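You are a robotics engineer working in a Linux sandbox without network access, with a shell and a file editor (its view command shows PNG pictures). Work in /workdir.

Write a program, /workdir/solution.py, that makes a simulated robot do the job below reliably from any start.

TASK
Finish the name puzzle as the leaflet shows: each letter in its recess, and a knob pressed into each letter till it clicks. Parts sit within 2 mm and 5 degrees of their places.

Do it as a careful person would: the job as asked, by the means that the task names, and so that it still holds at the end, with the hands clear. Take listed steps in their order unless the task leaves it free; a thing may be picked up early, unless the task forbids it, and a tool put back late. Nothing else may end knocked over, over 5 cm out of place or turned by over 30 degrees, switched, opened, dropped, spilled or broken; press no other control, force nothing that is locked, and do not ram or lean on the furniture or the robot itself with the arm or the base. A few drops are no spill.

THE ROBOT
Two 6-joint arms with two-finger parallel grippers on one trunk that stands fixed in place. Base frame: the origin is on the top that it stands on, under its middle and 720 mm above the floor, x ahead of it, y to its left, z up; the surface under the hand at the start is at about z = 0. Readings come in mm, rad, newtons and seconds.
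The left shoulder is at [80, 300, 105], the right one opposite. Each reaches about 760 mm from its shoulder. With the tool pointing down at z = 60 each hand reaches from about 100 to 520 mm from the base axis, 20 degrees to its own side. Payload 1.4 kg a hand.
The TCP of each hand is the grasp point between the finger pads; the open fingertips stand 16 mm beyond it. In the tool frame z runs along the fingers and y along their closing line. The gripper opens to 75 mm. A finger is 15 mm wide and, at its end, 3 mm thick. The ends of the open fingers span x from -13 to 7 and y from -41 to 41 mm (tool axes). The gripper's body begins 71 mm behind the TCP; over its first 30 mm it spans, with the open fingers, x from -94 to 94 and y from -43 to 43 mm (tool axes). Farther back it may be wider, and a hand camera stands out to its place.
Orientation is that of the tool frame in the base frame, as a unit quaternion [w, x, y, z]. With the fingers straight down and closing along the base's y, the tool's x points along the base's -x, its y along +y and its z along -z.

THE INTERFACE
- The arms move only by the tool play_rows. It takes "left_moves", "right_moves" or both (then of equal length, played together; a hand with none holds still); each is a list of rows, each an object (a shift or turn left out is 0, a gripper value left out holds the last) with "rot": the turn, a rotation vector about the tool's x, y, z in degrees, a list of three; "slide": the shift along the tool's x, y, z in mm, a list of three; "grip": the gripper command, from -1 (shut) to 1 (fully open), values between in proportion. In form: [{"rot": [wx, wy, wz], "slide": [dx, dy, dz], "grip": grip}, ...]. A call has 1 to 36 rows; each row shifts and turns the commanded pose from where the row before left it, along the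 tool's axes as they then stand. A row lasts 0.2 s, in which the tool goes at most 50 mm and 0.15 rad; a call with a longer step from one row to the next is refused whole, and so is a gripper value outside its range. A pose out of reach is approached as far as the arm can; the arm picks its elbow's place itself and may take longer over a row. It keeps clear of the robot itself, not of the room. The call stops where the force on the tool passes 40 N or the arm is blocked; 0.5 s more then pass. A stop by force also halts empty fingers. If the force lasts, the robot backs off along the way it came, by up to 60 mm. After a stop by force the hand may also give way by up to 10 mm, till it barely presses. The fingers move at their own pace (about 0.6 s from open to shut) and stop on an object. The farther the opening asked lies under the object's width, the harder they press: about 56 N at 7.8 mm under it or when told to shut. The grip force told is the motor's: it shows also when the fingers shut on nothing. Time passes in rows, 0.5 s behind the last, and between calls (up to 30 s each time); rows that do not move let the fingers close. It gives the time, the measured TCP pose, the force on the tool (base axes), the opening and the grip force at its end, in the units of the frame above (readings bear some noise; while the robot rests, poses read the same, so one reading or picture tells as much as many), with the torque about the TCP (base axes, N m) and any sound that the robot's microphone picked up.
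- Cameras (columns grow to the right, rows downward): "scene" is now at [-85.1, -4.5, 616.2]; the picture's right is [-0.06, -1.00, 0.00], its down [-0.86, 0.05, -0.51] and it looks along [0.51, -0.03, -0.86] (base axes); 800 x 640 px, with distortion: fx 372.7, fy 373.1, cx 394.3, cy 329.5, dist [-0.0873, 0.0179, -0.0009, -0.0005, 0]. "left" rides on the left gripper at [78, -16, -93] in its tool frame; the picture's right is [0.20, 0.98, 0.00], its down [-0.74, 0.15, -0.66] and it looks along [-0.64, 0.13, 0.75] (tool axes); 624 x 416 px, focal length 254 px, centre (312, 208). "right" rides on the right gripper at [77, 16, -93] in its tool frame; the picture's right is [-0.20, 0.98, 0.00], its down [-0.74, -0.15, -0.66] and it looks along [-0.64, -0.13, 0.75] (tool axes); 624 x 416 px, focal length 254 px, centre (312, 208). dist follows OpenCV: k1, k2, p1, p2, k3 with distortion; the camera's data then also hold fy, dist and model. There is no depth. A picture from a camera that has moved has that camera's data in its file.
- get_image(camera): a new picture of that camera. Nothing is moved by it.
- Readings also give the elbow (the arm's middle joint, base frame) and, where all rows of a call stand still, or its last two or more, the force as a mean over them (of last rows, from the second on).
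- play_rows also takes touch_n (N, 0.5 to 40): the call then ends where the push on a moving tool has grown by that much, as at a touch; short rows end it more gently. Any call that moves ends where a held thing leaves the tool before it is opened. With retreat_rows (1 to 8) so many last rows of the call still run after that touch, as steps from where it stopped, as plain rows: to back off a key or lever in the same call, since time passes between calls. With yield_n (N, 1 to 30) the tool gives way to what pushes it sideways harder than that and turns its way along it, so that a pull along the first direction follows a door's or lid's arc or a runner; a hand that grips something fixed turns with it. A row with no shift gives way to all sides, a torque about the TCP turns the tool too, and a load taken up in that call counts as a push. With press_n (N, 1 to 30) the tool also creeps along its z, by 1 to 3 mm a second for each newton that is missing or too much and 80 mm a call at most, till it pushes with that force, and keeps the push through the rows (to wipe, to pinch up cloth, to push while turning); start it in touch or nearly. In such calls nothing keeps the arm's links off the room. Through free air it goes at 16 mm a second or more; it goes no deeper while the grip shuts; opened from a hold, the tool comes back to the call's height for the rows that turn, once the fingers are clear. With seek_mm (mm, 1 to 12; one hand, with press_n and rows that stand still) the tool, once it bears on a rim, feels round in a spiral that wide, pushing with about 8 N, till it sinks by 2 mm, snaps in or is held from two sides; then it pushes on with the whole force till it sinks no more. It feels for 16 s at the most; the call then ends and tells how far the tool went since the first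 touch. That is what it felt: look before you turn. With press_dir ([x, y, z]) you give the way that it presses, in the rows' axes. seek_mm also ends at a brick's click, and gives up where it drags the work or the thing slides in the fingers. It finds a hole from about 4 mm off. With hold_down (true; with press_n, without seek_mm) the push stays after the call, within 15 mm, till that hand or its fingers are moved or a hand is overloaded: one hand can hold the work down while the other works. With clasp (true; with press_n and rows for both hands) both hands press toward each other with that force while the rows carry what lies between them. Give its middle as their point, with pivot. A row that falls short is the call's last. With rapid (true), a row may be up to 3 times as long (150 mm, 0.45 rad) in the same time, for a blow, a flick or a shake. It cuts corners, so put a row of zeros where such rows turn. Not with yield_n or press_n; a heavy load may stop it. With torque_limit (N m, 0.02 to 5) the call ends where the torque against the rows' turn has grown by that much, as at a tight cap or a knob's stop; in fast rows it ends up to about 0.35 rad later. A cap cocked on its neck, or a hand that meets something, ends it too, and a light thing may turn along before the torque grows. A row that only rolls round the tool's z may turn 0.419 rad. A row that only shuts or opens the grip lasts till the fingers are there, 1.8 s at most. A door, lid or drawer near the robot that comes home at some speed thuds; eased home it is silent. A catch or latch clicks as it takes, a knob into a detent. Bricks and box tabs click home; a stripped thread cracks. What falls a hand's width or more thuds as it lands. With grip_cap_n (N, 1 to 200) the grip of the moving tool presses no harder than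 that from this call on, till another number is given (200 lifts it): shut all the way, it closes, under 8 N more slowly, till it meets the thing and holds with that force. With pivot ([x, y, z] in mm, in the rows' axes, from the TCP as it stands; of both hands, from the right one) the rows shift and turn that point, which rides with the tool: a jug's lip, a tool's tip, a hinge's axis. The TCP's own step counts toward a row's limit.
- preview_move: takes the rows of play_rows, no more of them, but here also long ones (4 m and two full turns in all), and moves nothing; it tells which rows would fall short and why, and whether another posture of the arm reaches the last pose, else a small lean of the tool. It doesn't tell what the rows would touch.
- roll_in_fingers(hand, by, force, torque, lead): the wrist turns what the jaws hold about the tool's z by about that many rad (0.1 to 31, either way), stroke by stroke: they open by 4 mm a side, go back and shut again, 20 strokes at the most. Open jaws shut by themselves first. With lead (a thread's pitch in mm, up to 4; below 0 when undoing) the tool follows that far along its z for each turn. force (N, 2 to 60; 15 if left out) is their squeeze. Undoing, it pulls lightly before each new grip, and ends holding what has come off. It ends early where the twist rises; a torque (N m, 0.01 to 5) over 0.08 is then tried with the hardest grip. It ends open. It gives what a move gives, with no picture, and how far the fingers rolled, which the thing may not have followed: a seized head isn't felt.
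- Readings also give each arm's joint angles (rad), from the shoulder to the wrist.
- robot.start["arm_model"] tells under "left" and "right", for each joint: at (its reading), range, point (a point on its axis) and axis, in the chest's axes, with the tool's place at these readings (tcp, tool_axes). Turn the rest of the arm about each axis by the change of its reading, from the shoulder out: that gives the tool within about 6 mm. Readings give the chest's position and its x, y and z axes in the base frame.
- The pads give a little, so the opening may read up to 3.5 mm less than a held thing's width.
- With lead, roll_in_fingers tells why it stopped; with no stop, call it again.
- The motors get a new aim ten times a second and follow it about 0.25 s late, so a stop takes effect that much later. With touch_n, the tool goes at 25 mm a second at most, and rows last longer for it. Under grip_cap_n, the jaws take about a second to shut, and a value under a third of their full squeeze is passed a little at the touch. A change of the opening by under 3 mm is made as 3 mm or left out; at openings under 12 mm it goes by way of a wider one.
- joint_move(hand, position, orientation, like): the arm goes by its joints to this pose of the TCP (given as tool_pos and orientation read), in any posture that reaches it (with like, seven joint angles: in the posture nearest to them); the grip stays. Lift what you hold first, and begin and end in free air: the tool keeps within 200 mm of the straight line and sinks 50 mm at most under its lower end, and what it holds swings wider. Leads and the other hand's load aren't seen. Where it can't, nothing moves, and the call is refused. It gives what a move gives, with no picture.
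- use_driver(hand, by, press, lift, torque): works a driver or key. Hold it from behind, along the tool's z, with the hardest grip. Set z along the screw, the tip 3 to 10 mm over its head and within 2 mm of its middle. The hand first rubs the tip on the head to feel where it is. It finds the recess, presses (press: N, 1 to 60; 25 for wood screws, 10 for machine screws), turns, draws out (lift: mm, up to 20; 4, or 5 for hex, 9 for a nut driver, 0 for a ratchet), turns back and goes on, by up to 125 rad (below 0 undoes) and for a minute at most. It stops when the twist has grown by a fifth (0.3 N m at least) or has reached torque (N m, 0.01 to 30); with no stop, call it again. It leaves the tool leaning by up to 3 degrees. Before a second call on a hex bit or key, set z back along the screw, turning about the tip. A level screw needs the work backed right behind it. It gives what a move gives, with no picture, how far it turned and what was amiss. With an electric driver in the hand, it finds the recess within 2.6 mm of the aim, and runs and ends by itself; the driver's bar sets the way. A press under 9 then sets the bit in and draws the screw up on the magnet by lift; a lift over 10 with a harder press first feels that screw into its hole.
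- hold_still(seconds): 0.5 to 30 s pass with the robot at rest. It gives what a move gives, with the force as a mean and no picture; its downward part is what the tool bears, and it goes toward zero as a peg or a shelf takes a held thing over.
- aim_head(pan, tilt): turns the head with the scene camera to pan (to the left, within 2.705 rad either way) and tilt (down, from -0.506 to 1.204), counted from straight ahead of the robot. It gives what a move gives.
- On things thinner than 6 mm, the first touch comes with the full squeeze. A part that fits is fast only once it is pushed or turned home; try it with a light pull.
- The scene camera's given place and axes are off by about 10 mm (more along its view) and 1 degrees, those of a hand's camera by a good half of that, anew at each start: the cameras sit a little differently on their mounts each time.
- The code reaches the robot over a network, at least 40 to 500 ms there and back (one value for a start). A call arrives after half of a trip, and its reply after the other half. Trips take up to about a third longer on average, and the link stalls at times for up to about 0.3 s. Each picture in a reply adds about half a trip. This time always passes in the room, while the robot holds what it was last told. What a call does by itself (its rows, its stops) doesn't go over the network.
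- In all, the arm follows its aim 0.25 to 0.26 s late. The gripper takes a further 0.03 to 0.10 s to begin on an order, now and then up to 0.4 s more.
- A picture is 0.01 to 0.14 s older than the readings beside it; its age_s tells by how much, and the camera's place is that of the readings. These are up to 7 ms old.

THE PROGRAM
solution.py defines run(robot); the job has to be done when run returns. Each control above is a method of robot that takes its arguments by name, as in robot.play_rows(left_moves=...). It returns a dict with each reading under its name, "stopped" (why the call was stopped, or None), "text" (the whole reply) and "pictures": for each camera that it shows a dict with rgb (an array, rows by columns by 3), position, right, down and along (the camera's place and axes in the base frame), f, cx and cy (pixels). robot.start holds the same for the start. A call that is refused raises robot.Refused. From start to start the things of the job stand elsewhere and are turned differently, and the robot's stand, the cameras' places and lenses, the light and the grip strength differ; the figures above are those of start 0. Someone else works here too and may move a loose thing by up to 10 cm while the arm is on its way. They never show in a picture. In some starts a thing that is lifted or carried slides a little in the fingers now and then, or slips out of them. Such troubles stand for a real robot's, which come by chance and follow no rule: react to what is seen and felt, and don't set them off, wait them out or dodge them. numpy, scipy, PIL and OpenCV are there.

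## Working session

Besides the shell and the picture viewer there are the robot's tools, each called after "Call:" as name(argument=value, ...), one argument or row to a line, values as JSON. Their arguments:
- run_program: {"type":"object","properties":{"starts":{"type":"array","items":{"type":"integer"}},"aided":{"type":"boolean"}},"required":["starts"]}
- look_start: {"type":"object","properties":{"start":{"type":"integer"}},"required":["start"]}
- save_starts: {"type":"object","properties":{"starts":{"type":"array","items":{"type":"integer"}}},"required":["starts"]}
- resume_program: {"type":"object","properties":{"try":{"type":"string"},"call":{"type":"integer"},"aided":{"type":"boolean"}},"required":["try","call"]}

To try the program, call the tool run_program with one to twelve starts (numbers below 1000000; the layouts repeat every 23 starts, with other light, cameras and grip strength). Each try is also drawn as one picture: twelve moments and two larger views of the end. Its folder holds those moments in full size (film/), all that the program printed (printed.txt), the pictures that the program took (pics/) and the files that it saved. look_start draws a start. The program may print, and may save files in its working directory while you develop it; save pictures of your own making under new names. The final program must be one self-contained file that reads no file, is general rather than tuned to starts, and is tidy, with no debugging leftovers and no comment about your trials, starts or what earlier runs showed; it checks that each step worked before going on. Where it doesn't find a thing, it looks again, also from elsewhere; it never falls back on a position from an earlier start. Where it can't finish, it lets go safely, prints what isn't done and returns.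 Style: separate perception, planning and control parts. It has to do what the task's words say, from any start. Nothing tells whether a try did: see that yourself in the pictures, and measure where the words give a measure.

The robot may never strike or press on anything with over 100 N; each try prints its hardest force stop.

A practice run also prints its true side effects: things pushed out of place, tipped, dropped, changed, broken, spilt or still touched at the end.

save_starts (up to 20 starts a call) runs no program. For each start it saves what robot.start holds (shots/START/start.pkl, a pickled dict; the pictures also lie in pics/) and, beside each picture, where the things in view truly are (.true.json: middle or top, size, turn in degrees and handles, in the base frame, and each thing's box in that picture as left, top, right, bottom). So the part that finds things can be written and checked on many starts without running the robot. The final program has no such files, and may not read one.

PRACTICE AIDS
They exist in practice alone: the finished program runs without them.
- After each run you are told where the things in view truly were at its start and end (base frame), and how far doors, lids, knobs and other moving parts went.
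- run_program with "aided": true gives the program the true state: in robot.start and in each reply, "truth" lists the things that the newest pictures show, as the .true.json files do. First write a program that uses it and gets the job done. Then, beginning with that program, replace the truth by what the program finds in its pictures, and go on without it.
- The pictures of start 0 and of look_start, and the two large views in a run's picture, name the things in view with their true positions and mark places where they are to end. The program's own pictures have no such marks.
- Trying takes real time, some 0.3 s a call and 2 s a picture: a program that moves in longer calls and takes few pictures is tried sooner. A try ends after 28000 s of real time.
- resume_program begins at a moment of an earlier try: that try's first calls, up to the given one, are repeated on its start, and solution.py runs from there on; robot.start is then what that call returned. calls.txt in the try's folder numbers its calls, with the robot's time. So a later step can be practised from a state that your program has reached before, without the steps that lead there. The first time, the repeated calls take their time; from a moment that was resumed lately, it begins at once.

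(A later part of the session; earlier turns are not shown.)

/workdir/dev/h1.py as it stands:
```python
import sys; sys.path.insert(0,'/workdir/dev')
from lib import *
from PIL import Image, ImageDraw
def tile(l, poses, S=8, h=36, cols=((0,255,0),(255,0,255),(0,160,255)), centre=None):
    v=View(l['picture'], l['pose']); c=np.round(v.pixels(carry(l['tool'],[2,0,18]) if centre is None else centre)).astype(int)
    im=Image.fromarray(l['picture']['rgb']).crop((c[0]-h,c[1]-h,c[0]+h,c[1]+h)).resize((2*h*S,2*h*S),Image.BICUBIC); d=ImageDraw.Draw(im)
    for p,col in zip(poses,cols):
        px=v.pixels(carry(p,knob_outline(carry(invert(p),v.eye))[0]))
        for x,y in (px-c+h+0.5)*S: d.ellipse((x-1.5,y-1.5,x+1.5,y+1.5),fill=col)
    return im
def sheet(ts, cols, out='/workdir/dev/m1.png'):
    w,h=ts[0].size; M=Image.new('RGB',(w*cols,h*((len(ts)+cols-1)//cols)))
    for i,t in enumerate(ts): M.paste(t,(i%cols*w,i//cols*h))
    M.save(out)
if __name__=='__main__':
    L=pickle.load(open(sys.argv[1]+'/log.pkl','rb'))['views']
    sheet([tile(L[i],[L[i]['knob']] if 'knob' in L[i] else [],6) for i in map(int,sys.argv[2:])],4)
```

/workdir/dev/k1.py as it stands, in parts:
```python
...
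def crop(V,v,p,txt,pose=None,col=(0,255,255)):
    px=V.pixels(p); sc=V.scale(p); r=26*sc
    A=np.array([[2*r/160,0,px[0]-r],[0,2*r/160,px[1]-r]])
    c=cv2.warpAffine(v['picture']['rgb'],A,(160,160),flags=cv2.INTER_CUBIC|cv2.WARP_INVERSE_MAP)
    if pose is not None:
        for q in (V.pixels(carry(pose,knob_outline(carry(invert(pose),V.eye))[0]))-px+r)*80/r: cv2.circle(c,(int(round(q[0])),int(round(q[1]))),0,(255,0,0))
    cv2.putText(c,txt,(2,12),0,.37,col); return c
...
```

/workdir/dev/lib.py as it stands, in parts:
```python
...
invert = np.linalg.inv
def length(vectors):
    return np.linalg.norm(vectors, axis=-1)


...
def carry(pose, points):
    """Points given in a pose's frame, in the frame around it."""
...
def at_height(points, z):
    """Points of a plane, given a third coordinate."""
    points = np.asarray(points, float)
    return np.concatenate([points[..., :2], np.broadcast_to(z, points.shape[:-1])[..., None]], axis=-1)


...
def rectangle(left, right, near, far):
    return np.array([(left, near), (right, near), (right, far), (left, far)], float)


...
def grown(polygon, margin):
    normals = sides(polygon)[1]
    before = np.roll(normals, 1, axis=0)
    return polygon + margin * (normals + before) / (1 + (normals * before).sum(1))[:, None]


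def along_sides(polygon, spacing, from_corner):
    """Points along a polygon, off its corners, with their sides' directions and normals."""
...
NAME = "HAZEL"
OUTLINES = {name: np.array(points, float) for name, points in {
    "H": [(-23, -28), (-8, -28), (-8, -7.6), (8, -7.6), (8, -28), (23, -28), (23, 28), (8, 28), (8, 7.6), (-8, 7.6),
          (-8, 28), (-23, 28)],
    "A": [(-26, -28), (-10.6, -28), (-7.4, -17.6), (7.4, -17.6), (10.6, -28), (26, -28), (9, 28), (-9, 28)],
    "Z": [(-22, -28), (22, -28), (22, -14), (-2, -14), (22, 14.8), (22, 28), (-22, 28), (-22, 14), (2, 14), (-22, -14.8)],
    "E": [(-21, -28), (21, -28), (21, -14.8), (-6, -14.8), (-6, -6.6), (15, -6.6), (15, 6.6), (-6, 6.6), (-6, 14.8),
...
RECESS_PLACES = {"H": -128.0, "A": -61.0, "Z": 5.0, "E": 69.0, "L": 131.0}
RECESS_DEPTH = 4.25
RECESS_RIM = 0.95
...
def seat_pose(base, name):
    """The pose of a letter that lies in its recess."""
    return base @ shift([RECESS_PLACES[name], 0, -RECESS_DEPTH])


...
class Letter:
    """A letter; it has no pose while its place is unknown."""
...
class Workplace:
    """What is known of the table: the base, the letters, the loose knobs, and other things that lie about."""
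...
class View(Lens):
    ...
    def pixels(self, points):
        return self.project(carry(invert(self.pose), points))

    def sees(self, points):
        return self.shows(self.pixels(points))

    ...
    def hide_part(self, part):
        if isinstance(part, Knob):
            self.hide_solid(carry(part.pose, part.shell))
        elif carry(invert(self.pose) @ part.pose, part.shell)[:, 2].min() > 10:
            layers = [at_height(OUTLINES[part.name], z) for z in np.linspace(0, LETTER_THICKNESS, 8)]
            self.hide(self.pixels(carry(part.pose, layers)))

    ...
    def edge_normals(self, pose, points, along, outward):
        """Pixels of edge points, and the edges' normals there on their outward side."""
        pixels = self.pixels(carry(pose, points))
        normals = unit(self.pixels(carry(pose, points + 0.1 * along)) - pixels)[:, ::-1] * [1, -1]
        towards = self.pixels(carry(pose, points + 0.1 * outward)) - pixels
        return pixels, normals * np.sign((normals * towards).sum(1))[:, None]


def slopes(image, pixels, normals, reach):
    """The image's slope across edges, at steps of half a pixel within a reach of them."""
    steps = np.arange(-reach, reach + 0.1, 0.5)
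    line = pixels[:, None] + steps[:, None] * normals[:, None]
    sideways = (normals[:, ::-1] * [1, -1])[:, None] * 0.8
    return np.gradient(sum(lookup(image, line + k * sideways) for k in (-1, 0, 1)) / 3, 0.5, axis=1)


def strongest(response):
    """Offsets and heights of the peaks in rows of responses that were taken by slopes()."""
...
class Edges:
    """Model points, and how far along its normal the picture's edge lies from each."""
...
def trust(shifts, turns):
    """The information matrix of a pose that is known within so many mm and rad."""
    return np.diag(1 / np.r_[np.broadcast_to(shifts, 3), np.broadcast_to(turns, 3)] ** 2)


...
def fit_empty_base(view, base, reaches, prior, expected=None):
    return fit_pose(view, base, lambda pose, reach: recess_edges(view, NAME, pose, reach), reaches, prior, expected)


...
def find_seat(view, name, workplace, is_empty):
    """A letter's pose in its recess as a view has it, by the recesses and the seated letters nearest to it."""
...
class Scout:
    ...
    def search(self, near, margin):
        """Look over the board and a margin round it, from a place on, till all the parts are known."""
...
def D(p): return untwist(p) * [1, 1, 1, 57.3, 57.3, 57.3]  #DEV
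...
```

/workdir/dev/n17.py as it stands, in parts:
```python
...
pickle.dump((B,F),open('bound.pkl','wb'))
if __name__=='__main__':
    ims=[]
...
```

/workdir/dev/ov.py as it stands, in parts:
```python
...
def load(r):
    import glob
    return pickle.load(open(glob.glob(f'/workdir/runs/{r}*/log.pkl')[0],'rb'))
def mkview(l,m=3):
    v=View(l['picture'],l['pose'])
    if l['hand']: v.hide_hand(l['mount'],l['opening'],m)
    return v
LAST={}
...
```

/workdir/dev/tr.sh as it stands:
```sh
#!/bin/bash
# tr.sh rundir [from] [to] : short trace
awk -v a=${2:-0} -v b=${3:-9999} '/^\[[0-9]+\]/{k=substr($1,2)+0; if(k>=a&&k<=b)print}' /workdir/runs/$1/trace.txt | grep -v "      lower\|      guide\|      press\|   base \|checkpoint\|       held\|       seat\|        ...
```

```bash
cd /workdir/dev; for s in 29 24 34 26 32 30 38 42; do echo "== $s"; ./tr.sh 024_start$s | awk '/===== do_letter/{n=$4} /===== do_knob/{n="k" $4} /move (left|right) True/{m=$3 " w" $6 " t" $8} / in -/{print n, m, "attempt", $4, "left", $3} /SETBACK/{print n, $0}' | tr '\n' ';' | sed 's/SETBACK//g'; echo; done; awk '/^\[(59|60|61|62|63)\]/' /workdir/runs/024_start24/trace.txt | sed 's/  */ /g' | cut -c1-130 | head -150
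```

```text
== 29
H left w46 t-6.00 attempt 1 left -5.40;A left w56 t12.00 attempt 6 left -3.06;A [32]  the A is not seen lying in its recess;Z left w56 t12.00 attempt 1 left -5.55;E left w56 t6.00 attempt 1 left -5.35;L [62]  the L does not go in;L left w56 t6.00 attempt 4 left -2.79;kH left w7.00 t[-11.91 attempt 0 left -6.15;kA left w7.00 t[-30.36 attempt 0 left -4.98;kZ left w7.00 t[15.79 attempt 0 left -5.16;kE [108]  the knob does not swing into line;kE left w7.00 t[ attempt 0 left -5.35;kL [121]  the left arm was stopped: out of reach;kL [121]  the left arm was stopped: out of reach;kL [121]  the left arm was stopped: out of reach;kL [121]  the left arm was stopped: out of reach;kL [121]  the left arm was stopped: out of reach;kL [121]  the left arm was stopped: out of reach;kL [121]  the left arm was stopped: out of reach;kL [121]  the left arm was stopped: out of reach;kL [121]  the left arm was stopped: out of reach;kL [121]  the left arm was stopped: out of reach;
== 24
H right w46 t12.00 attempt 1 left -3.49;A [22]  the right arm was stopped: stopped in row 5 (right hand): the held thing left the tool; the commanded pose is now the measured one;A right w49.80 t6.00 attempt 1 left -3.46;Z left w44 t24.00 attempt 1 left -3.88;E right w56 t12.00 attempt 2 left -3.60;L [55]  the L does not go in;L [66]  the L does not go in;L right w56 t12.00 attempt 7 left -4.28;kH left w7.00 t[ attempt 0 left -5.74;kA right w7.00 t[15.79 attempt 0 left -4.07;kZ right w7.00 t[ attempt 0 left -4.82;kE right w7.00 t[15.79 attempt 0 left -5.47;kL [144]  the knob does not swing into line;kL [159]  the knob has swung in the fingers;kL [160]  a knob is no longer where it was;kL [173]  the knob does not swing into line;kL [186]  the knob does not swing into line;kL [196]  the right arm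 was stopped: stopped in row 2 (right hand): the held thing left the tool; the commanded pose is now the measured one;kL [197]  a knob is no longer where it was;kL [210]  the knob does not swing into line;kL [219]  the right arm was stopped: stopped in row 16 (right hand): the held thing left the tool; the commanded pose is now the measured one;
== 34
H left w46 t-6.00 attempt 1 left -3.59;A right w49.80 t12.00 attempt 1 left -3.83;Z left w56 t0.00 attempt 7 left -4.21;E [41]  the right arm was stopped: out of reach;E right w56 t6.00 attempt 1 left -3.53;L [53]  the L is not seen well in the fingers;L right w56 t0.00 attempt 1 left -2.76;L [59]  the L is not seen lying in its recess;kH left w7.00 t[ attempt 0 left -4.65;kA right w7.00 t[15.79 attempt 2 left -5.03;kZ right w7.00 t[-30.36 attempt 0 left -6.11;kE left w7.00 t[-36.83 attempt 0 left -7.19;kL right w7.00 t[15.55 attempt 4 left -4.74;
== 26
H left w46 t-6.00 attempt 1 left -3.55;A left w56 t12.00 attempt 1 left -3.96;Z left w56 t6.00 attempt 1 left -3.86;E [42]  something lies in the way of the E;E left w56 t6.00 attempt 1 left -4.66;L left w16 t-6.00 attempt 4 left -3.86;kH left w7.00 t[ attempt 0 left -4.42;kA [73]  the knob is not seen well in the fingers;kA left w7.00 t[7.97 attempt 1 left -4.38;kZ [99]  the knob does not swing into line;kZ left w7.00 t[ attempt 0 left -6.34;kE left w7.00 t[ attempt 0 left -4.28;kL left w7.00 t[ attempt 1 left -4.37;
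== 32
H left w46 t-6.00 attempt 1 left -4.43;A left w56 t18.00 attempt 1 left -3.70;Z left w56 t12.00 attempt 1 left -4.08;E left w56 t6.00 attempt 1 left -3.47;L left w56 t6.00 attempt 1 left -3.61;kH left w7.00 t[ attempt 0 left -4.17;kA left w7.00 t[15.79 attempt 2 left -7.05;kZ left w7.00 t[ attempt 0 left -4.80;kE left w7.00 t[7.97 attempt 0 left -4.70;kL [90]  a knob is no longer where it was;kL [98]  the knob is not seen well in the fingers;kL left w7.00 t[ attempt 0 left -4.06;
== 30
H left w46 t-6.00 attempt 1 left -3.53;A [25]  the right arm was stopped: out of reach;A [27]  the right arm was stopped: out of reach;A [30]  the right arm was stopped: out of reach;A [32]  the right arm was stopped: out of reach;A [34]  the right arm was stopped: out of reach;A [36]  the right arm was stopped: out of reach;A [38]  the right arm was stopped: out of reach;A [41]  the right arm was stopped: out of reach;A [42]  the right arm was stopped: out of reach;A [42]  the right arm was stopped: out of reach;Z left w44 t12.00 attempt 1 left -3.49;E right w56 t-12.00 attempt 1 left -3.78;L [57]  the L is not seen well in the fingers;L right w56 t0.00 attempt 5 left -3.54;L [67]  the L is not seen lying in its recess;kH right w7.00 t[15.02 attempt 0 left -6.17;kZ left w7.00 t[15.79 attempt 1 left -4.17;kE right w7.00 t[0. attempt 0 left -4.80;kL right w7.00 t[-0. attempt 0 left -4.18;kL [103]  the knob gives way in the fingers;kL right w7.00 t[ attempt 2 left -4.31;
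== 38
H right w46 t18.00 attempt 1 left -3.81;A right w49.80 t12.00 attempt 2 left -4.04;Z left w56 t-12.00 attempt 6 left -5.12;E right w56 t18.00 attempt 1 left -3.72;L right w56 t12.00 attempt 1 left -3.65;kH [53]  the knob is not seen under the hand;kH [55]  a knob is no longer where it was;kH left w7.00 t[23.3 attempt 0 left -4.86;kA [81]  the knob does not swing into line;kA left w7.00 t[15.79 attempt 0 left -6.00;kZ right w7.00 t[-15.55 attempt 0 left -4.56;kE right w7.00 t[-23.3 attempt 0 left -4.32;kL right w7.00 t[7.97 attempt 2 left -4.19;
== 42
H right w46 t12.00 attempt 4 left -3.51;A right w49.80 t18.00 attempt 1 left -4.78;Z left w56 t-6.00 attempt 2 left -4.44;E right w56 t12.00 attempt 1 left -2.99;L right w56 t12.00 attempt 1 left -5.86;kH left w7.00 t[-35.03 attempt 0 left -5.20;kA left w3.50 t[15.02 attempt 0 left -4.25;kZ right w7.00 t[15.79 attempt 0 left -5.47;kE [87]  the knob is not seen well in the fingers;kE [88]  a knob is no longer where it was;kE right w7.00 t[15.79 attempt 0 left -6.12;kL right w7.00 t[0. attempt 0 left -4.22;
[59] held 0.86 65 [ 0.04 -0.08 -0.02 0.22 0.06 0.11]
[59] held 0.88 68 [ 0.09 -0.12 -0.08 0.65 0.09 0.36]
[59] seat 0.96 217 [ 2.44 0.01 -0.44 -0.04 -0.02 0.09]
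[59] aim [-2.05 0.67 33.43] depth 0.00
[59] lower -5.00 [ -2.52 -1.73 -11.01] [ 0.08 0.03 -0.23]
[59] lower 0.00 [-0.12 0.62 -8.16] [ 0.56 -0.34 0.08]
[59] lower 1.18 [-0.57 -0.03 -7.39] [ 0.29 -0.12 0.04]
[59] lower 0.00 [-0.16 0.53 -4.5 ] [ 0.22 -0.06 0. ]
[59] lower 0.00 [ 0.38 0.44 -3.46] [ 0.33 -0.02 0.11]
[59] lower 0.83 [ 0.36 0.57 -3.49] [ 0.33 -0.01 0.08]
[59] lower 1.44 [-0.64 -0.44 -3.29] [-0.13 0.19 0.06]
[59] lower 2.18 [-0.72 -0.38 -3.24] [-0.13 0.2 0.06]
[59] lower 3.25 [-0.57 -0.68 -3.22] [-0.29 0.32 0.13]
[59] lower 4.79 [-0.91 0.45 -3.13] [-0.18 0.26 -0.26]
[59] lower 7.13 [-0.6 -0.43 -3.08] [-0.36 0.15 0.02]
[59] lower 9.54 [-0.56 -0.46 -2.98] [-0.28 0.08 0.03]
[59] left -0.83
[59] lower -5.00 [-0.21 -0.21 -2.97] [ 0.15 -0.02 0.35]
[59] lower -4.23 [-0.02 -0.34 -2.26] [ 0.19 -0.06 0.5 ]
[59] lower -3.19 [-0.3 -0.21 -2.16] [0.12 0.01 0.26]
[59] lower -2.28 [-0.15 -0.37 -2. ] [ 0.13 -0.01 0.43]
[59] lower -1.55 [-0.63 -0.69 -1.73] [0.05 0.05 0.26]
[59] lower -1.08 [-1.02 -1.32 -1.34] [-0.08 0.16 -0.21]
[59] lower 0.00 [ 0.1 -0.27 -0.37] [ 0.06 0.06 -0.21]
[60] held 0.95 72 [ 0.13 0.04 -0.17 0.07 0.47 -0.06]
[60] held 0.95 72 [ 0.16 0.03 -0.21 0.13 0.52 -0.02]
[60] seat 0.91 134 [ 1.39 0.52 -0.8 -0.05 -0.02 -0.02]
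[60] aim [-0.68 -1.75 3.09] depth -0.02
[60] lower -5.00 [ 0.68 1.75 -7.33] [ 0.03 -0.47 -0.07]
[60] lower -5.13 [ 0.41 0.65 -7.2 ] [-0.13 -0.34 -0.05]
[60] lower -4.86 [ 0.09 0.23 -6.8 ] [-0.03 -0.13 0.14]
[60] lower -3.60 [ 0.29 0.47 -6.79] [ 0.14 -0.1 0.02]
[60] lower -2.60 [-0.88 0.11 -6.65] [-0.13 0.11 -0.01]
[60] lower -2.32 [-0.8 0.39 -6.66] [-0.13 0.11 -0.04]
[60] lower 0.00 [ 0.06 1.02 -5.52] [ 0.05 -0.03 0.08]
[60] lower -0.14 [ 0.07 1.51 -5.38] [ 0.07 -0.03 -0.11]
[60] lower -0.16 [ 0.12 1.19 -5.35] [ 0.07 -0.04 -0.15]
[60] lower 0.00 [ 1.3 -0.12 -4.51] [ 0.13 -0.12 -0.16]
[60] lower -0.41 [ 1.27 0.35 -4.1 ] [ 0.19 -0.16 -0.17]
[60] lower -0.40 [ 0.61 1.38 -4.11] [ 0.12 -0.08 -0.38]
[60] lower -0.39 [ 0.56 1.48 -4.11] [ 0.22 -0.15 -0.43]
[60] lower -0.29 [ 1.25 0.28 -4.21] [ 0.19 -0.16 -0.16]
[60] lower -0.29 [ 1.05 0.43 -4.22] [ 0.19 -0.16 -0.03]
[60] lower -0.40 [ 0.13 -0.13 -4.11] [ 0.01 -0.02 -0.04]
[60] lower 0.41 [ 0.2 0.38 -4.11] [ 0.03 -0.02 -0.18]
[60] lower 1.10 [ 0.51 -0.43 -4.01] [ 0.01 -0.02 -0.14]
[60] lower 1.64 [ 0.28 0. -4.01] [ 0.02 -0.02 -0.14]
[60] lower 2.47 [ 0.17 -0. -4.02] [ 0.02 -0.02 -0.14]
[60] lower 3.65 [ 0.28 -0.41 -3.97] [ 0.08 -0.08 0.01]
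[60] lower 5.45 [-0.19 -0.11 -3.95] [-0.01 0. -0.13]
[60] lower 7.27 [-0.48 0.56 -3.77] [ 0.03 0.06 -0.26]
[60] lower 8.35 [-0.45 0.44 -3.79] [-0.01 0.01 -0.17]
[60] lower 9.85 [-0.14 -0.1 -3.78] [-0.02 0.01 -0.04]
[60] left -0.04
[60] lower -5.00 [ 0.08 0.37 -3.93] [ 0.09 -0.21 -0. ]
[60] lower -1.96 [-0.28 -0.44 -5. ] [-0.06 0.12 -0.03]
[60] lower -0.05 [-0.67 -0.64 -4.92] [-0.14 0.33 -0.06]
[60] lower 1.53 [-0.59 -1.13 -4.5 ] [-0.2 0.37 0.06]
[60] lower 0.00 [ 1.43 -0. -1.54] [0.05 0.03 0.11]
[60] lower 0.52 [ 1.49 0.23 -1.61] [-0.06 0.12 0.11]
[60] lower 0.75 [ 0.56 0.33 -1.44] [-0.18 0.23 -0.02]
[60] lower 1.49 [ 0.19 -0.38 -1.38] [-0.34 0.35 -0.03]
[60] lower 1.81 [ 0.35 0.21 -0.9 ] [-0.11 0.17 -0.02]
[60] lower 2.44 [ 0.17 0.78 -0.63] [0.01 0.09 0.04]
[61] held 0.95 72 [ 0.03 -0.01 -0.06 0.01 0.17 0.01]
[61] held 0.95 73 [ 0.06 -0.02 -0.11 -0.01 0.17 0.03]
[61] seat 0.93 141 [ 1.98 0.73 -0.91 -0.06 -0.02 -0.01]
[61] aim [-0.4 -0.85 3.04] depth -0.22
[61] lower -5.00 [ 0.4 0.85 -7.29] [ 0.02 -0.09 -0.17]
[61] lower -5.02 [ 0.62 0.43 -7.09] [ 0.23 -0.26 0.02]
[61] lower 0.00 [ 0.24 -0.45 -6.24] [ 0.24 -0.28 -0.02]
[61] lower 0.98 [-0.81 -1.05 -6.25] [-0.07 -0.04 0.02]
[61] lower 0.97 [-0.66 -0.96 -6.24] [ 0.04 -0.13 0.04]
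[61] lower 0.94 [-0.91 -0.81 -6.21] [-0.04 -0.06 -0.08]
[61] lower 0.86 [-0.99 -0.88 -6.13] [-0.05 -0.05 -0.08]
[61] lower 0.38 [-1.13 -0.48 -5.65] [ 0.04 -0.12 -0.08]
[61] lower 0.00 [-0.55 0.28 -4.97] [ 0.17 -0.23 -0.07]
[61] lower 0.00 [-0.09 0.04 -3.68] [-0.07 0.11 -0.1 ]
[61] lower 0.82 [-0. 0.17 -3.7 ] [-0.07 0.11 -0.11]
[61] lower 1.65 [-0.08 0.44 -3.73] [0.02 0.04 0.18]
[61] lower 2.38 [-0.33 0.31 -3.64] [-0.07 0.11 0.03]
[61] lower 3.64 [-0.59 0.47 -3.72] [-0.21 0.23 -0.02]
[61] lower 4.64 [-0.36 0.56 -3.83] [-0.21 0.08 -0.03]
[61] lower 5.95 [-0.2 -0.73 -3.82] [-0.29 0.12 0.2 ]
[61] lower 7.35 [-0.74 0.47 -4.26] [-0.23 0.1 -0.02]
[61] lower 7.86 [-0.76 0.56 -4.27] [-0.28 0.14 -0.06]
[61] lower 7.94 [-0.47 0.43 -4.15] [-0.17 0.19 0.05]
[61] lower 9.21 [-0.54 0.25 -3.97] [-0.29 0.13 0.11]
[61] left -0.01
[61] lower -5.00 [ 0.17 -0.1 -4.25] [-0.31 0.29 -0.57]
[61] lower -2.89 [-0.06 -0.04 -4.36] [-0.3 0.29 -0.49]
[61] lower -0.96 [ 0.31 -1.21 -4.3 ] [-0.35 0.29 -0.1 ]
[61] lower 0.79 [ 0.24 -1.33 -4.41] [-0.36 0.3 -0.18]
[61] lower 2.32 [-0.49 -1.19 -4.44] [-0.46 0.39 -0.24]
[61] lower 3.82 [-0.74 -0.54 -4.3 ] [-0.35 0.32 -0.02]
[61] lower 5.36 [-0.18 -2.19 -3.84] [-0.43 0.35 0.21]
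[61] lower 0.00 [ 0.15 -0.14 -2.6 ] [-0.14 0.16 0.09]
[61] lower 1.12 [ 0.11 -0.26 -2.42] [-0.14 0.15 0.16]
[61] lower 0.00 [ 0.58 0.3 -0.7 ] [ 0.21 -0.27 0.22]
[62] held 0.95 72 [-0.02 -0.01 0.01 0.02 -0.12 0.05]
[62] held 0.95 73 [ 0.01 -0.03 -0.03 0.08 -0.13 0.13]
[62] seat 0.94 144 [ 1.62 0.75 -0.76 -0.06 -0. -0.02]
[62] aim [-0.84 -1.12 3.6 ] depth -0.04
[62] lower -5.00 [-0.1 2.27 -7.85] [ 0.32 -0.17 -0.35]
[62] lower 0.00 [-0.78 1.88 -6.96] [ 0.41 0.04 -0.44]
[62] lower 0.22 [ 0.04 1.02 -7.18] [ 0.4 -0.14 -0.14]
[62] lower 0.18 [-0.22 1.27 -7.14] [ 0.41 -0.14 -0.09]
[62] lower 0.00 [-0.11 -0.17 -5.04] [0.15 0.05 0.08]
[62] lower 0.98 [-0.05 -0.19 -5.22] [0.15 0.06 0.09]
[62] lower 0.00 [ 0.03 -0.94 -4.66] [-0.02 0.16 0.29]
[62] lower 0.01 [-0.42 -1.55 -4.58] [-0.19 0.14 0.35]
[62] lower -0.14 [-0.16 -0.92 -4.43] [-0.01 0.17 -0.02]
[62] lower 0.00 [ 0.14 -0.26 -3.91] [ 0.09 0.1 -0.02]
[62] lower 0.35 [ 0.07 -0.53 -3.45] [-0.08 0.09 -0. ]
[62] lower 1.15 [ 0.52 -0.81 -3.52] [-0.01 0.01 0.19]
[62] lower 1.12 [ 0.04 0.15 -3.43] [0.01 0.02 0.05]
[62] lower 1.77 [ 0.18 -1. -3.28] [-0.11 0.09 0.09]
[62] lower 2.10 [ 0.62 0.18 -3.61] [ 0.08 -0.04 -0.03]
[62] lower 2.73 [ 0.05 -0.05 -3.49] [-0.11 0.11 -0.05]
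[62] lower 4.14 [ 0.02 -0.04 -3.53] [-0.12 0.12 -0.06]
[62] lower 6.15 [-0.05 -0.57 -3.54] [-0.12 0.12 0.1 ]
[62] lower 7.75 [-0. -0.54 -3.44] [-0.21 0.19 -0.03]
[62] lower 9.50 [-0.07 -0.6 -3.34] [-0.21 0.19 -0.03]
[62] left -0.77
[62] lower -5.00 [ 0.41 -1.41 -4.04] [0.2 0.11 0.21]
[62] lower -3.72 [-0.86 -0.38 -4.24] [ 0.06 0.25 -0.12]
[62] lower -1.02 [-1.3 -0.66 -4.94] [-0.2 0.47 -0.18]
[62] lower 0.70 [-0.87 -1.65 -5.11] [-0.29 0.21 0.19]
[62] lower 0.00 [-1.37 -0.08 -4.48] [-0.12 0.12 -0.15]
[62] lower 0.64 [ 0.06 0.9 -3.62] [ 0.11 -0.07 -0.18]
[62] lower 0.00 [ 1.63 1.2 -2.3 ] [ 0.15 -0.11 -0.11]
[62] lower 0.00 [ 1.49 0.2 -1.69] [0.14 0.03 0.02]
[62] lower 0.57 [ 0.14 1.02 -1.84] [-0.04 0.05 -0.24]
[62] lower 1.27 [ 0.17 -0.31 -1.65] [-0.26 0.21 -0.18]
[62] lower 2.18 [ 0.46 0.42 -1.73] [-0.09 0.08 -0.2 ]
[62] lower 3.09 [-0.08 -0.09 -1.56] [-0.27 0.22 -0.22]
[62] lower 4.36 [-0.68 -1.23 -1.28] [-0.42 0.33 -0.09]
[62] lower 0.00 [-1.23 -0.73 0.25] [-0.2 0.17 -0.1 ]
[62] lower -0.03 [-0.84 -0.96 0.28] [-0.3 0.25 -0.09]
[62] lower 0.00 [0.12 1.61 1.05] [-0.01 0.04 -0.11]
[62] lower 0.00 [0.23 0.93 1.86] [ 0.17 -0.1 -0.05]
[63] held 0.95 72 [ 0.01 -0. -0.01 -0.01 0.09 -0.03]
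[63] held 0.95 73 [ 0.05 -0.01 -0.07 -0.05 0.11 -0.01]
[63] seat 0.96 137 [ 1.8 0.55 -0.77 -0.05 -0.02 -0.02]
[63] aim [-0.38 -1.56 1.32] depth -0.07
[63] lower -5.00 [ 0.29 1.32 -5.57] [ 0.21 -0.17 -0.08]
[63] lower 0.00 [ 0.14 -0.08 -4.76] [ 0.16 -0.18 0.03]
[63] lower 0.86 [ 0.22 -0.13 -4.82] [ 0.17 -0.19 0.05]
[63] lower 1.18 [ 0.16 -0.02 -4.34] [ 0.21 -0.22 0.19]
[63] lower 1.90 [-0.16 -0.35 -4.26] [ 0.12 -0.15 0.08]
```

```bash
cd /workdir/dev; cat > n21.py <<'E'
from ov import *
run=sys.argv[1]; name=sys.argv[2]; idx=[int(a) for a in sys.argv[3:]]
G=load(run); ts=[]
for i in idx:
    l=G['views'][i-1]; v=mkview(l); W=Workplace(G['base'])
    for n in NAME[:NAME.index(name)]: W.letters[n].seated=True; W.letters[n].pose=seat_pose(W.base,n)
    pose=l['letter'][1]; v.hide_part(Letter(name,pose)); seat=find_seat(v,name,W,True); e=LAST['e']
    c=np.round(v.pixels(carry(pose,[0,0,5]))).astype(int); h=130; hv=100; S=2.75
    im=Image.fromarray(np.uint8(v.rgb)).crop((c[0]-h,c[1]-hv,c[0]+h,c[1]+hv)).resize((int(2*h*S),int(2*hv*S)),Image.BICUBIC); d=ImageDraw.Draw(im)
    T=lambda p:[tuple(q) for q in (v.pixels(p)-c+[h,hv]+0.5)*S]
    for z in (0,14.1): d.polygon(T(carry(pose,at_height(OUTLINES[name],z))),outline=(0,255,255) if z else (255,0,255))
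    for (x,y),f,o in zip(T(carry(seat,e.points)),e.found,e.offsets): d.ellipse((x-1.2,y-1.2,x+1.2,y+1.2),fill=(255,255,255) if not f else (0,200,0) if abs(o)<0.9 else (255,0,0))
    d.polygon(T(carry(seat,at_height(grown(OUTLINES[name],RECESS_RIM),RECESS_DEPTH))),outline=(255,255,0))
    d.text((3,3),f'{i} {D(invert(seat)@pose)}',fill=(255,255,255),stroke_width=1,stroke_fill=(0,0,0)); ts.append(im)
sheet(ts,2)
E
python n21.py 024_start24 L 59 60 62 77
```

```text
(no output)
```

View /workdir/dev/m1.png

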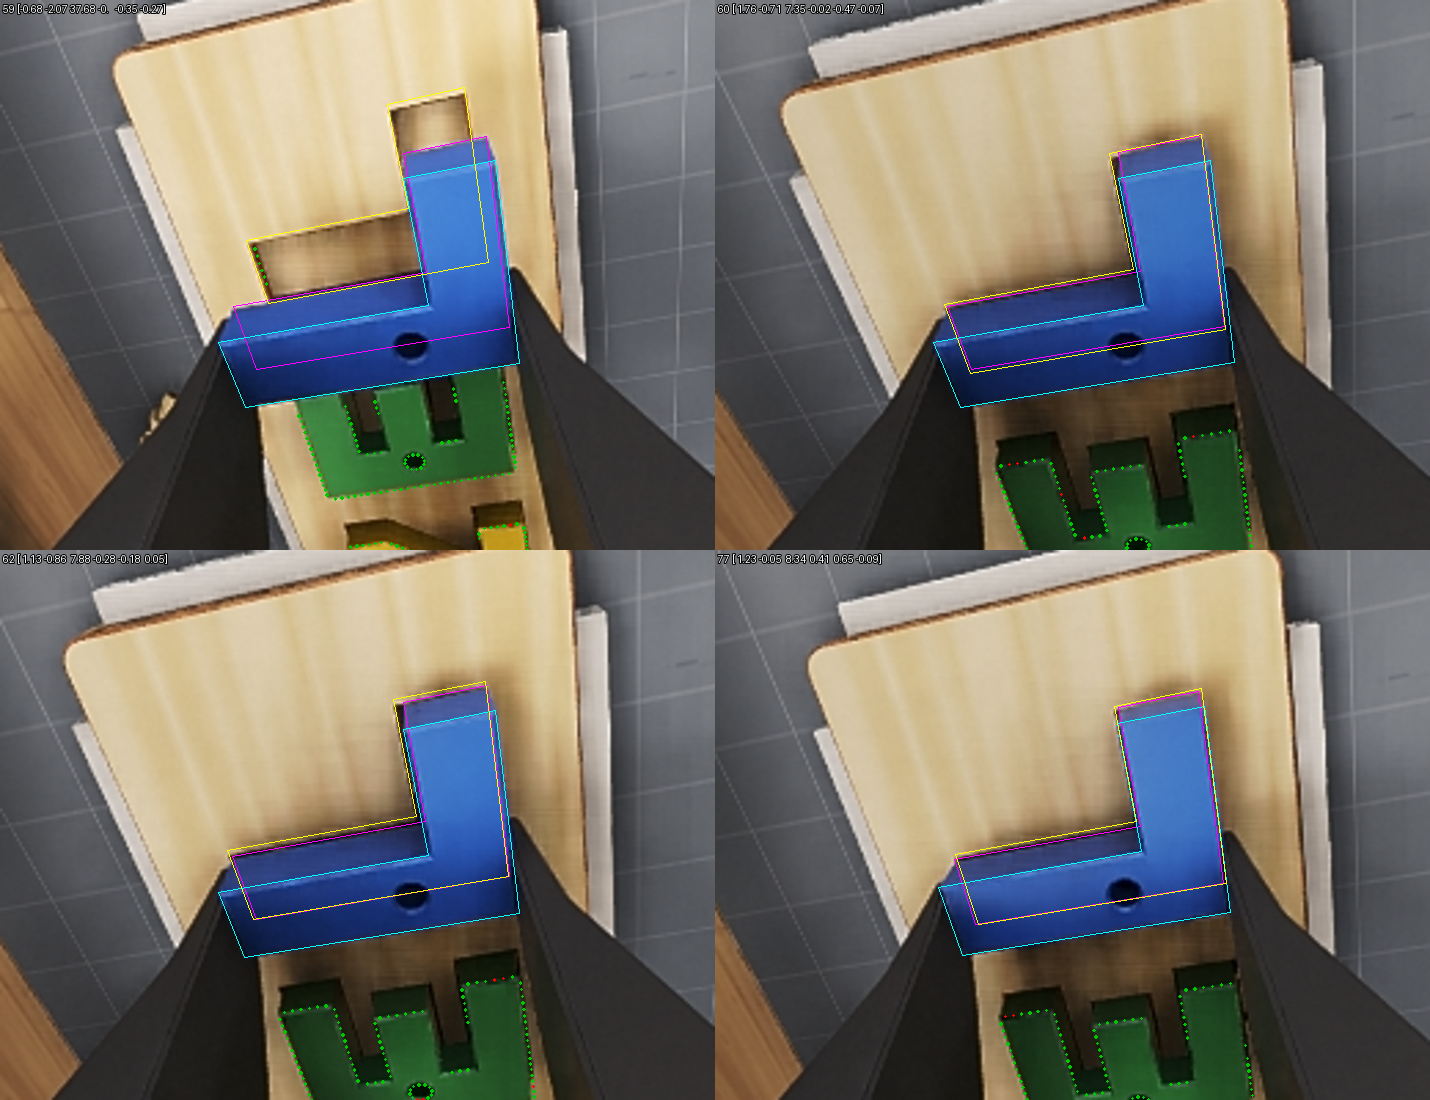

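```bash
cd /workdir/dev; cat > n22.py <<'E'
from ov import *
import glob,re
def rim_edges(view,names,base,reach,half=(175,46),rim=RECESS_RIM,outer=True):
    sets=[along_sides(rectangle(-half[0],half[0],-half[1],half[1]),3.0,12.0)] if outer else []
    for n in names:
        p,a,o=along_sides(grown(OUTLINES[n],rim)+[RECESS_PLACES[n],0],2.0,3.0); sets.append(np.array([p,a,-o]))
    kind=np.concatenate([np.full(s.shape[1],k>0 or not outer) for k,s in enumerate(sets)])
    points,along,outward=at_height(np.concatenate(sets,axis=1),0)
    keep=view.sees(carry(base,points))&(length(carry(base,points)-view.eye)<300)
    px,nr=view.edge_normals(base,points[keep],along[keep],outward[keep])
    off,pk=strongest(-slopes(np.log(view.smooth[...,0]+20),px,nr,reach))
    e=Edges(points[keep],nr,off,pk>0.025,np.ones(keep.sum())); e.kind=kind[keep]; e.outward=outward[keep]; e.pk=pk
    return e
if __name__=='__main__':
  rows=[]
  for f in sorted(glob.glob('/workdir/runs/024*/log.pkl')):
    G=pickle.load(open(f,'rb')); t=open(f.replace('log.pkl','trace.txt')).read()
    n=int(re.search(r'\[(\d+)\] +aim',t).group(1))-1
    for i,l in enumerate(G['views'][:n]):
        if not l['hand']: continue
        v=mkview(l); fit=fit_empty_base(v,G['base'],(6,4,3,2,2),trust(4,0.01))
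        if fit.count<100 or fit.support<0.85: continue
        b=fit.pose; e=rim_edges(v,NAME,b,3); eye=carry(invert(b),v.eye)
        px=v.pixels(carry(b,e.points)); per=((v.pixels(carry(b,e.points+e.outward))-px)*e.normals).sum(1)
        steep=((eye-e.points)*e.outward).sum(1)/eye[2]
        rows.append(np.c_[e.kind,np.abs(e.outward[:,0])>0.9,steep,e.offsets/per,e.found,e.pk,per])
  R=np.vstack(rows); print(len(rows))
  for kind,end,nm in ((0,0,'long side'),(0,1,'end'),(1,None,'rim')):
    for a,b in ((-1.5,-0.8),(-0.8,-0.4),(-0.4,-0.1),(-0.1,0.1),(0.1,0.4),(0.4,0.8),(0.8,1.5)):
        m=(R[:,0]==kind)&((R[:,1]==end) if end is not None else True)&(R[:,2]>a)&(R[:,2]<b)
        if m.sum()>15: print(nm,a,b,m.sum(),'found',R[m,4].mean().round(2),'off mm',np.percentile(R[m&(R[:,4]>0),3],[10,25,50,75,90]),'peak',np.median(R[m,5]).round(3),'px/mm',np.median(R[m,6]).round(2))
E
python n22.py
```

```text
38
long side -1.5 -0.8 543 found 1.0 off mm [-1.2   0.59  1.07  1.33  1.65] peak 0.318 px/mm 0.85
long side -0.8 -0.4 681 found 0.98 off mm [-1.37  1.33  2.24  2.85  3.05] peak 0.15 px/mm 1.03
long side -0.4 -0.1 1146 found 0.94 off mm [-1.27 -1.15 -0.95 -0.8   2.79] peak 0.067 px/mm 1.22
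long side -0.1 0.1 935 found 1.0 off mm [-0.93 -0.72 -0.41 -0.21  0.07] peak 0.254 px/mm 1.24
long side 0.1 0.4 605 found 1.0 off mm [-0.13  0.01  0.14  0.25  0.32] peak 0.388 px/mm 1.19
long side 0.4 0.8 486 found 1.0 off mm [0.37 0.45 0.58 0.8  1.07] peak 0.382 px/mm 1.2
long side 0.8 1.5 29 found 1.0 off mm [2.13 2.25 2.47 2.56 2.61] peak 0.451 px/mm 0.55
end -0.8 -0.4 180 found 0.82 off mm [-1.33 -1.03  1.13  2.13  2.59] peak 0.149 px/mm 1.51
end -0.4 -0.1 139 found 1.0 off mm [-1.27 -0.95 -0.8  -0.66  2.98] peak 0.069 px/mm 1.15
end -0.1 0.1 62 found 1.0 off mm [-1.08 -1.03 -0.87 -0.66 -0.5 ] peak 0.145 px/mm 1.19
end 0.1 0.4 88 found 1.0 off mm [-0.2   0.01  0.36  0.41  0.49] peak 0.494 px/mm 1.18
end 0.4 0.8 42 found 1.0 off mm [0.55 0.68 0.82 1.37 1.5 ] peak 0.422 px/mm 1.17
rim -1.5 -0.8 670 found 0.65 off mm [-1.33 -1.15 -0.93 -0.73 -0.47] peak 0.038 px/mm 0.93
rim -0.8 -0.4 1563 found 0.88 off mm [-1.   -0.86 -0.66 -0.43 -0.12] peak 0.056 px/mm 1.09
rim -0.4 -0.1 1932 found 0.98 off mm [-0.71 -0.6  -0.43 -0.23  0.04] peak 0.096 px/mm 1.29
rim -0.1 0.1 1867 found 1.0 off mm [-0.43 -0.3  -0.13  0.01  0.2 ] peak 0.116 px/mm 1.21
rim 0.1 0.4 2408 found 1.0 off mm [-0.11  0.04  0.26  0.49  0.73] peak 0.223 px/mm 1.27
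rim 0.4 0.8 1849 found 1.0 off mm [0.74 0.9  1.14 1.34 1.51] peak 0.38 px/mm 1.05
rim 0.8 1.5 836 found 1.0 off mm [1.36 1.61 1.85 2.1  2.41] peak 0.436 px/mm 0.93
```

```bash
cd /workdir/dev; cat > n23.py <<'E'
from ov import *
import glob,re
RIMZ=1.3
def rim_edges(view,names,base,reach,half=(174.6,45.6),rim=RECESS_RIM,outer=True,z=RIMZ):
    sets=[along_sides(rectangle(-half[0],half[0],-half[1],half[1]),3.0,12.0)] if outer else []
    for n in names:
        p,a,o=along_sides(grown(OUTLINES[n],rim)+[RECESS_PLACES[n],0],2.0,3.0); sets.append(np.array([p,a,-o]))
    kind=np.concatenate([np.full(s.shape[1],k>0 or not outer) for k,s in enumerate(sets)])
    points,along,outward=at_height(np.concatenate(sets,axis=1),0); points=points-z*Z
    eye=carry(invert(base),view.eye); steep=((eye-points)*outward).sum(1)/eye[2]
    keep=view.sees(carry(base,points))&(length(points-eye)<300)
    px,nr=view.edge_normals(base,points[keep],along[keep],outward[keep])
    w=np.where((~kind&(steep<0.05))[keep,None],[1,0,-1],[0.5,0.5,0])
    off,pk=strongest(-(slopes(view.smooth,px,nr,reach)*w[:,None]).sum(2))
    e=Edges(points[keep],nr,off,pk>4,np.ones(keep.sum())); e.kind=kind[keep]; e.outward=outward[keep]; e.pk=pk; e.steep=steep[keep]
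    return e
if __name__=='__main__':
  rows=[]
  for f in sorted(glob.glob('/workdir/runs/024*/log.pkl')):
    G=pickle.load(open(f,'rb')); t=open(f.replace('log.pkl','trace.txt')).read()
    n=int(re.search(r'\[(\d+)\] +aim',t).group(1))-1
    for i,l in enumerate(G['views'][:n]):
        if not l['hand']: continue
        v=mkview(l); fit=fit_empty_base(v,G['base'],(6,4,3,2,2),trust(4,0.01))
        if fit.count<100 or fit.support<0.85: continue
        b=fit.pose; e=rim_edges(v,NAME,b,3)
        px=v.pixels(carry(b,e.points)); per=((v.pixels(carry(b,e.points+e.outward))-px)*e.normals).sum(1)
        rows.append(np.c_[e.kind,np.abs(e.outward[:,0])>0.9,e.steep,e.offsets/per,e.found,e.pk,per])
  R=np.vstack(rows); print(len(rows))
  for kind,end,nm in ((0,0,'long side'),(0,1,'end'),(1,None,'rim')):
    for a,b in ((-1.5,-0.8),(-0.8,-0.4),(-0.4,-0.1),(-0.1,0.05),(0.05,0.2),(0.2,0.4),(0.4,0.8),(0.8,1.5)):
        m=(R[:,0]==kind)&((R[:,1]==end) if end is not None else True)&(R[:,2]>a)&(R[:,2]<b)
        if m.sum()>15: print(nm,a,b,m.sum(),'found',R[m,4].mean().round(2),'off mm',np.percentile(R[m&(R[:,4]>0),3],[10,25,50,75,90]),'peak',np.median(R[m,5]).round(3),'px/mm',np.median(R[m,6]).round(2))
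E
python n23.py
```

```text
38
long side -1.5 -0.8 549 found 1.0 off mm [0.13 0.31 0.51 0.72 0.97] peak 16.782 px/mm 0.85
long side -0.8 -0.4 657 found 1.0 off mm [0.19 0.29 0.4  0.56 0.74] peak 13.429 px/mm 1.01
long side -0.4 -0.1 1176 found 1.0 off mm [0.34 0.44 0.55 0.73 0.92] peak 13.458 px/mm 1.22
long side -0.1 0.05 879 found 0.97 off mm [0.47 0.61 0.97 1.24 1.35] peak 13.369 px/mm 1.21
long side 0.05 0.2 115 found 1.0 off mm [-0.18 -0.15 -0.09  0.02  0.08] peak 59.282 px/mm 1.29
long side 0.2 0.4 538 found 1.0 off mm [-0.35 -0.22 -0.08  0.01  0.07] peak 59.325 px/mm 1.17
long side 0.4 0.8 489 found 1.0 off mm [-0.27 -0.1   0.02  0.19  0.55] peak 56.259 px/mm 1.19
long side 0.8 1.5 27 found 1.0 off mm [0.26 0.32 0.54 0.6  0.67] peak 58.269 px/mm 0.55
end -0.8 -0.4 184 found 1.0 off mm [-0.04  0.12  0.36  0.75  1.41] peak 10.573 px/mm 1.5
end -0.4 -0.1 141 found 1.0 off mm [0.34 0.51 0.7  0.89 0.99] peak 12.389 px/mm 1.14
end -0.1 0.05 62 found 1.0 off mm [0.54 0.69 0.84 0.97 1.03] peak 12.488 px/mm 1.18
end 0.05 0.2 23 found 1.0 off mm [-0.21 -0.16 -0.04  0.03  0.1 ] peak 28.032 px/mm 1.36
end 0.2 0.4 65 found 1.0 off mm [0.05 0.09 0.13 0.19 0.26] peak 73.718 px/mm 1.11
end 0.4 0.8 42 found 1.0 off mm [-0.03  0.05  0.13  0.25  0.3 ] peak 61.93 px/mm 1.17
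rim -1.5 -0.8 663 found 0.78 off mm [-0.08  0.07  0.24  0.5   0.74] peak 9.53 px/mm 0.93
rim -0.8 -0.4 1562 found 0.97 off mm [-0.34 -0.19  0.    0.22  0.42] peak 13.353 px/mm 1.08
rim -0.4 -0.1 1931 found 1.0 off mm [-0.42 -0.3  -0.15  0.01  0.21] peak 22.75 px/mm 1.29
rim -0.1 0.05 1486 found 1.0 off mm [-0.45 -0.33 -0.17 -0.05  0.1 ] peak 25.484 px/mm 1.21
rim 0.05 0.2 1399 found 1.0 off mm [-0.44 -0.34 -0.21 -0.08  0.03] peak 37.916 px/mm 1.23
rim 0.2 0.4 1388 found 1.0 off mm [-0.3  -0.18 -0.08  0.06  0.21] peak 47.399 px/mm 1.27
rim 0.4 0.8 1847 found 1.0 off mm [-0.14 -0.01  0.09  0.22  0.43] peak 60.193 px/mm 1.04
rim 0.8 1.5 830 found 1.0 off mm [-0.12 -0.02  0.1   0.27  0.42] peak 63.166 px/mm 0.92
```

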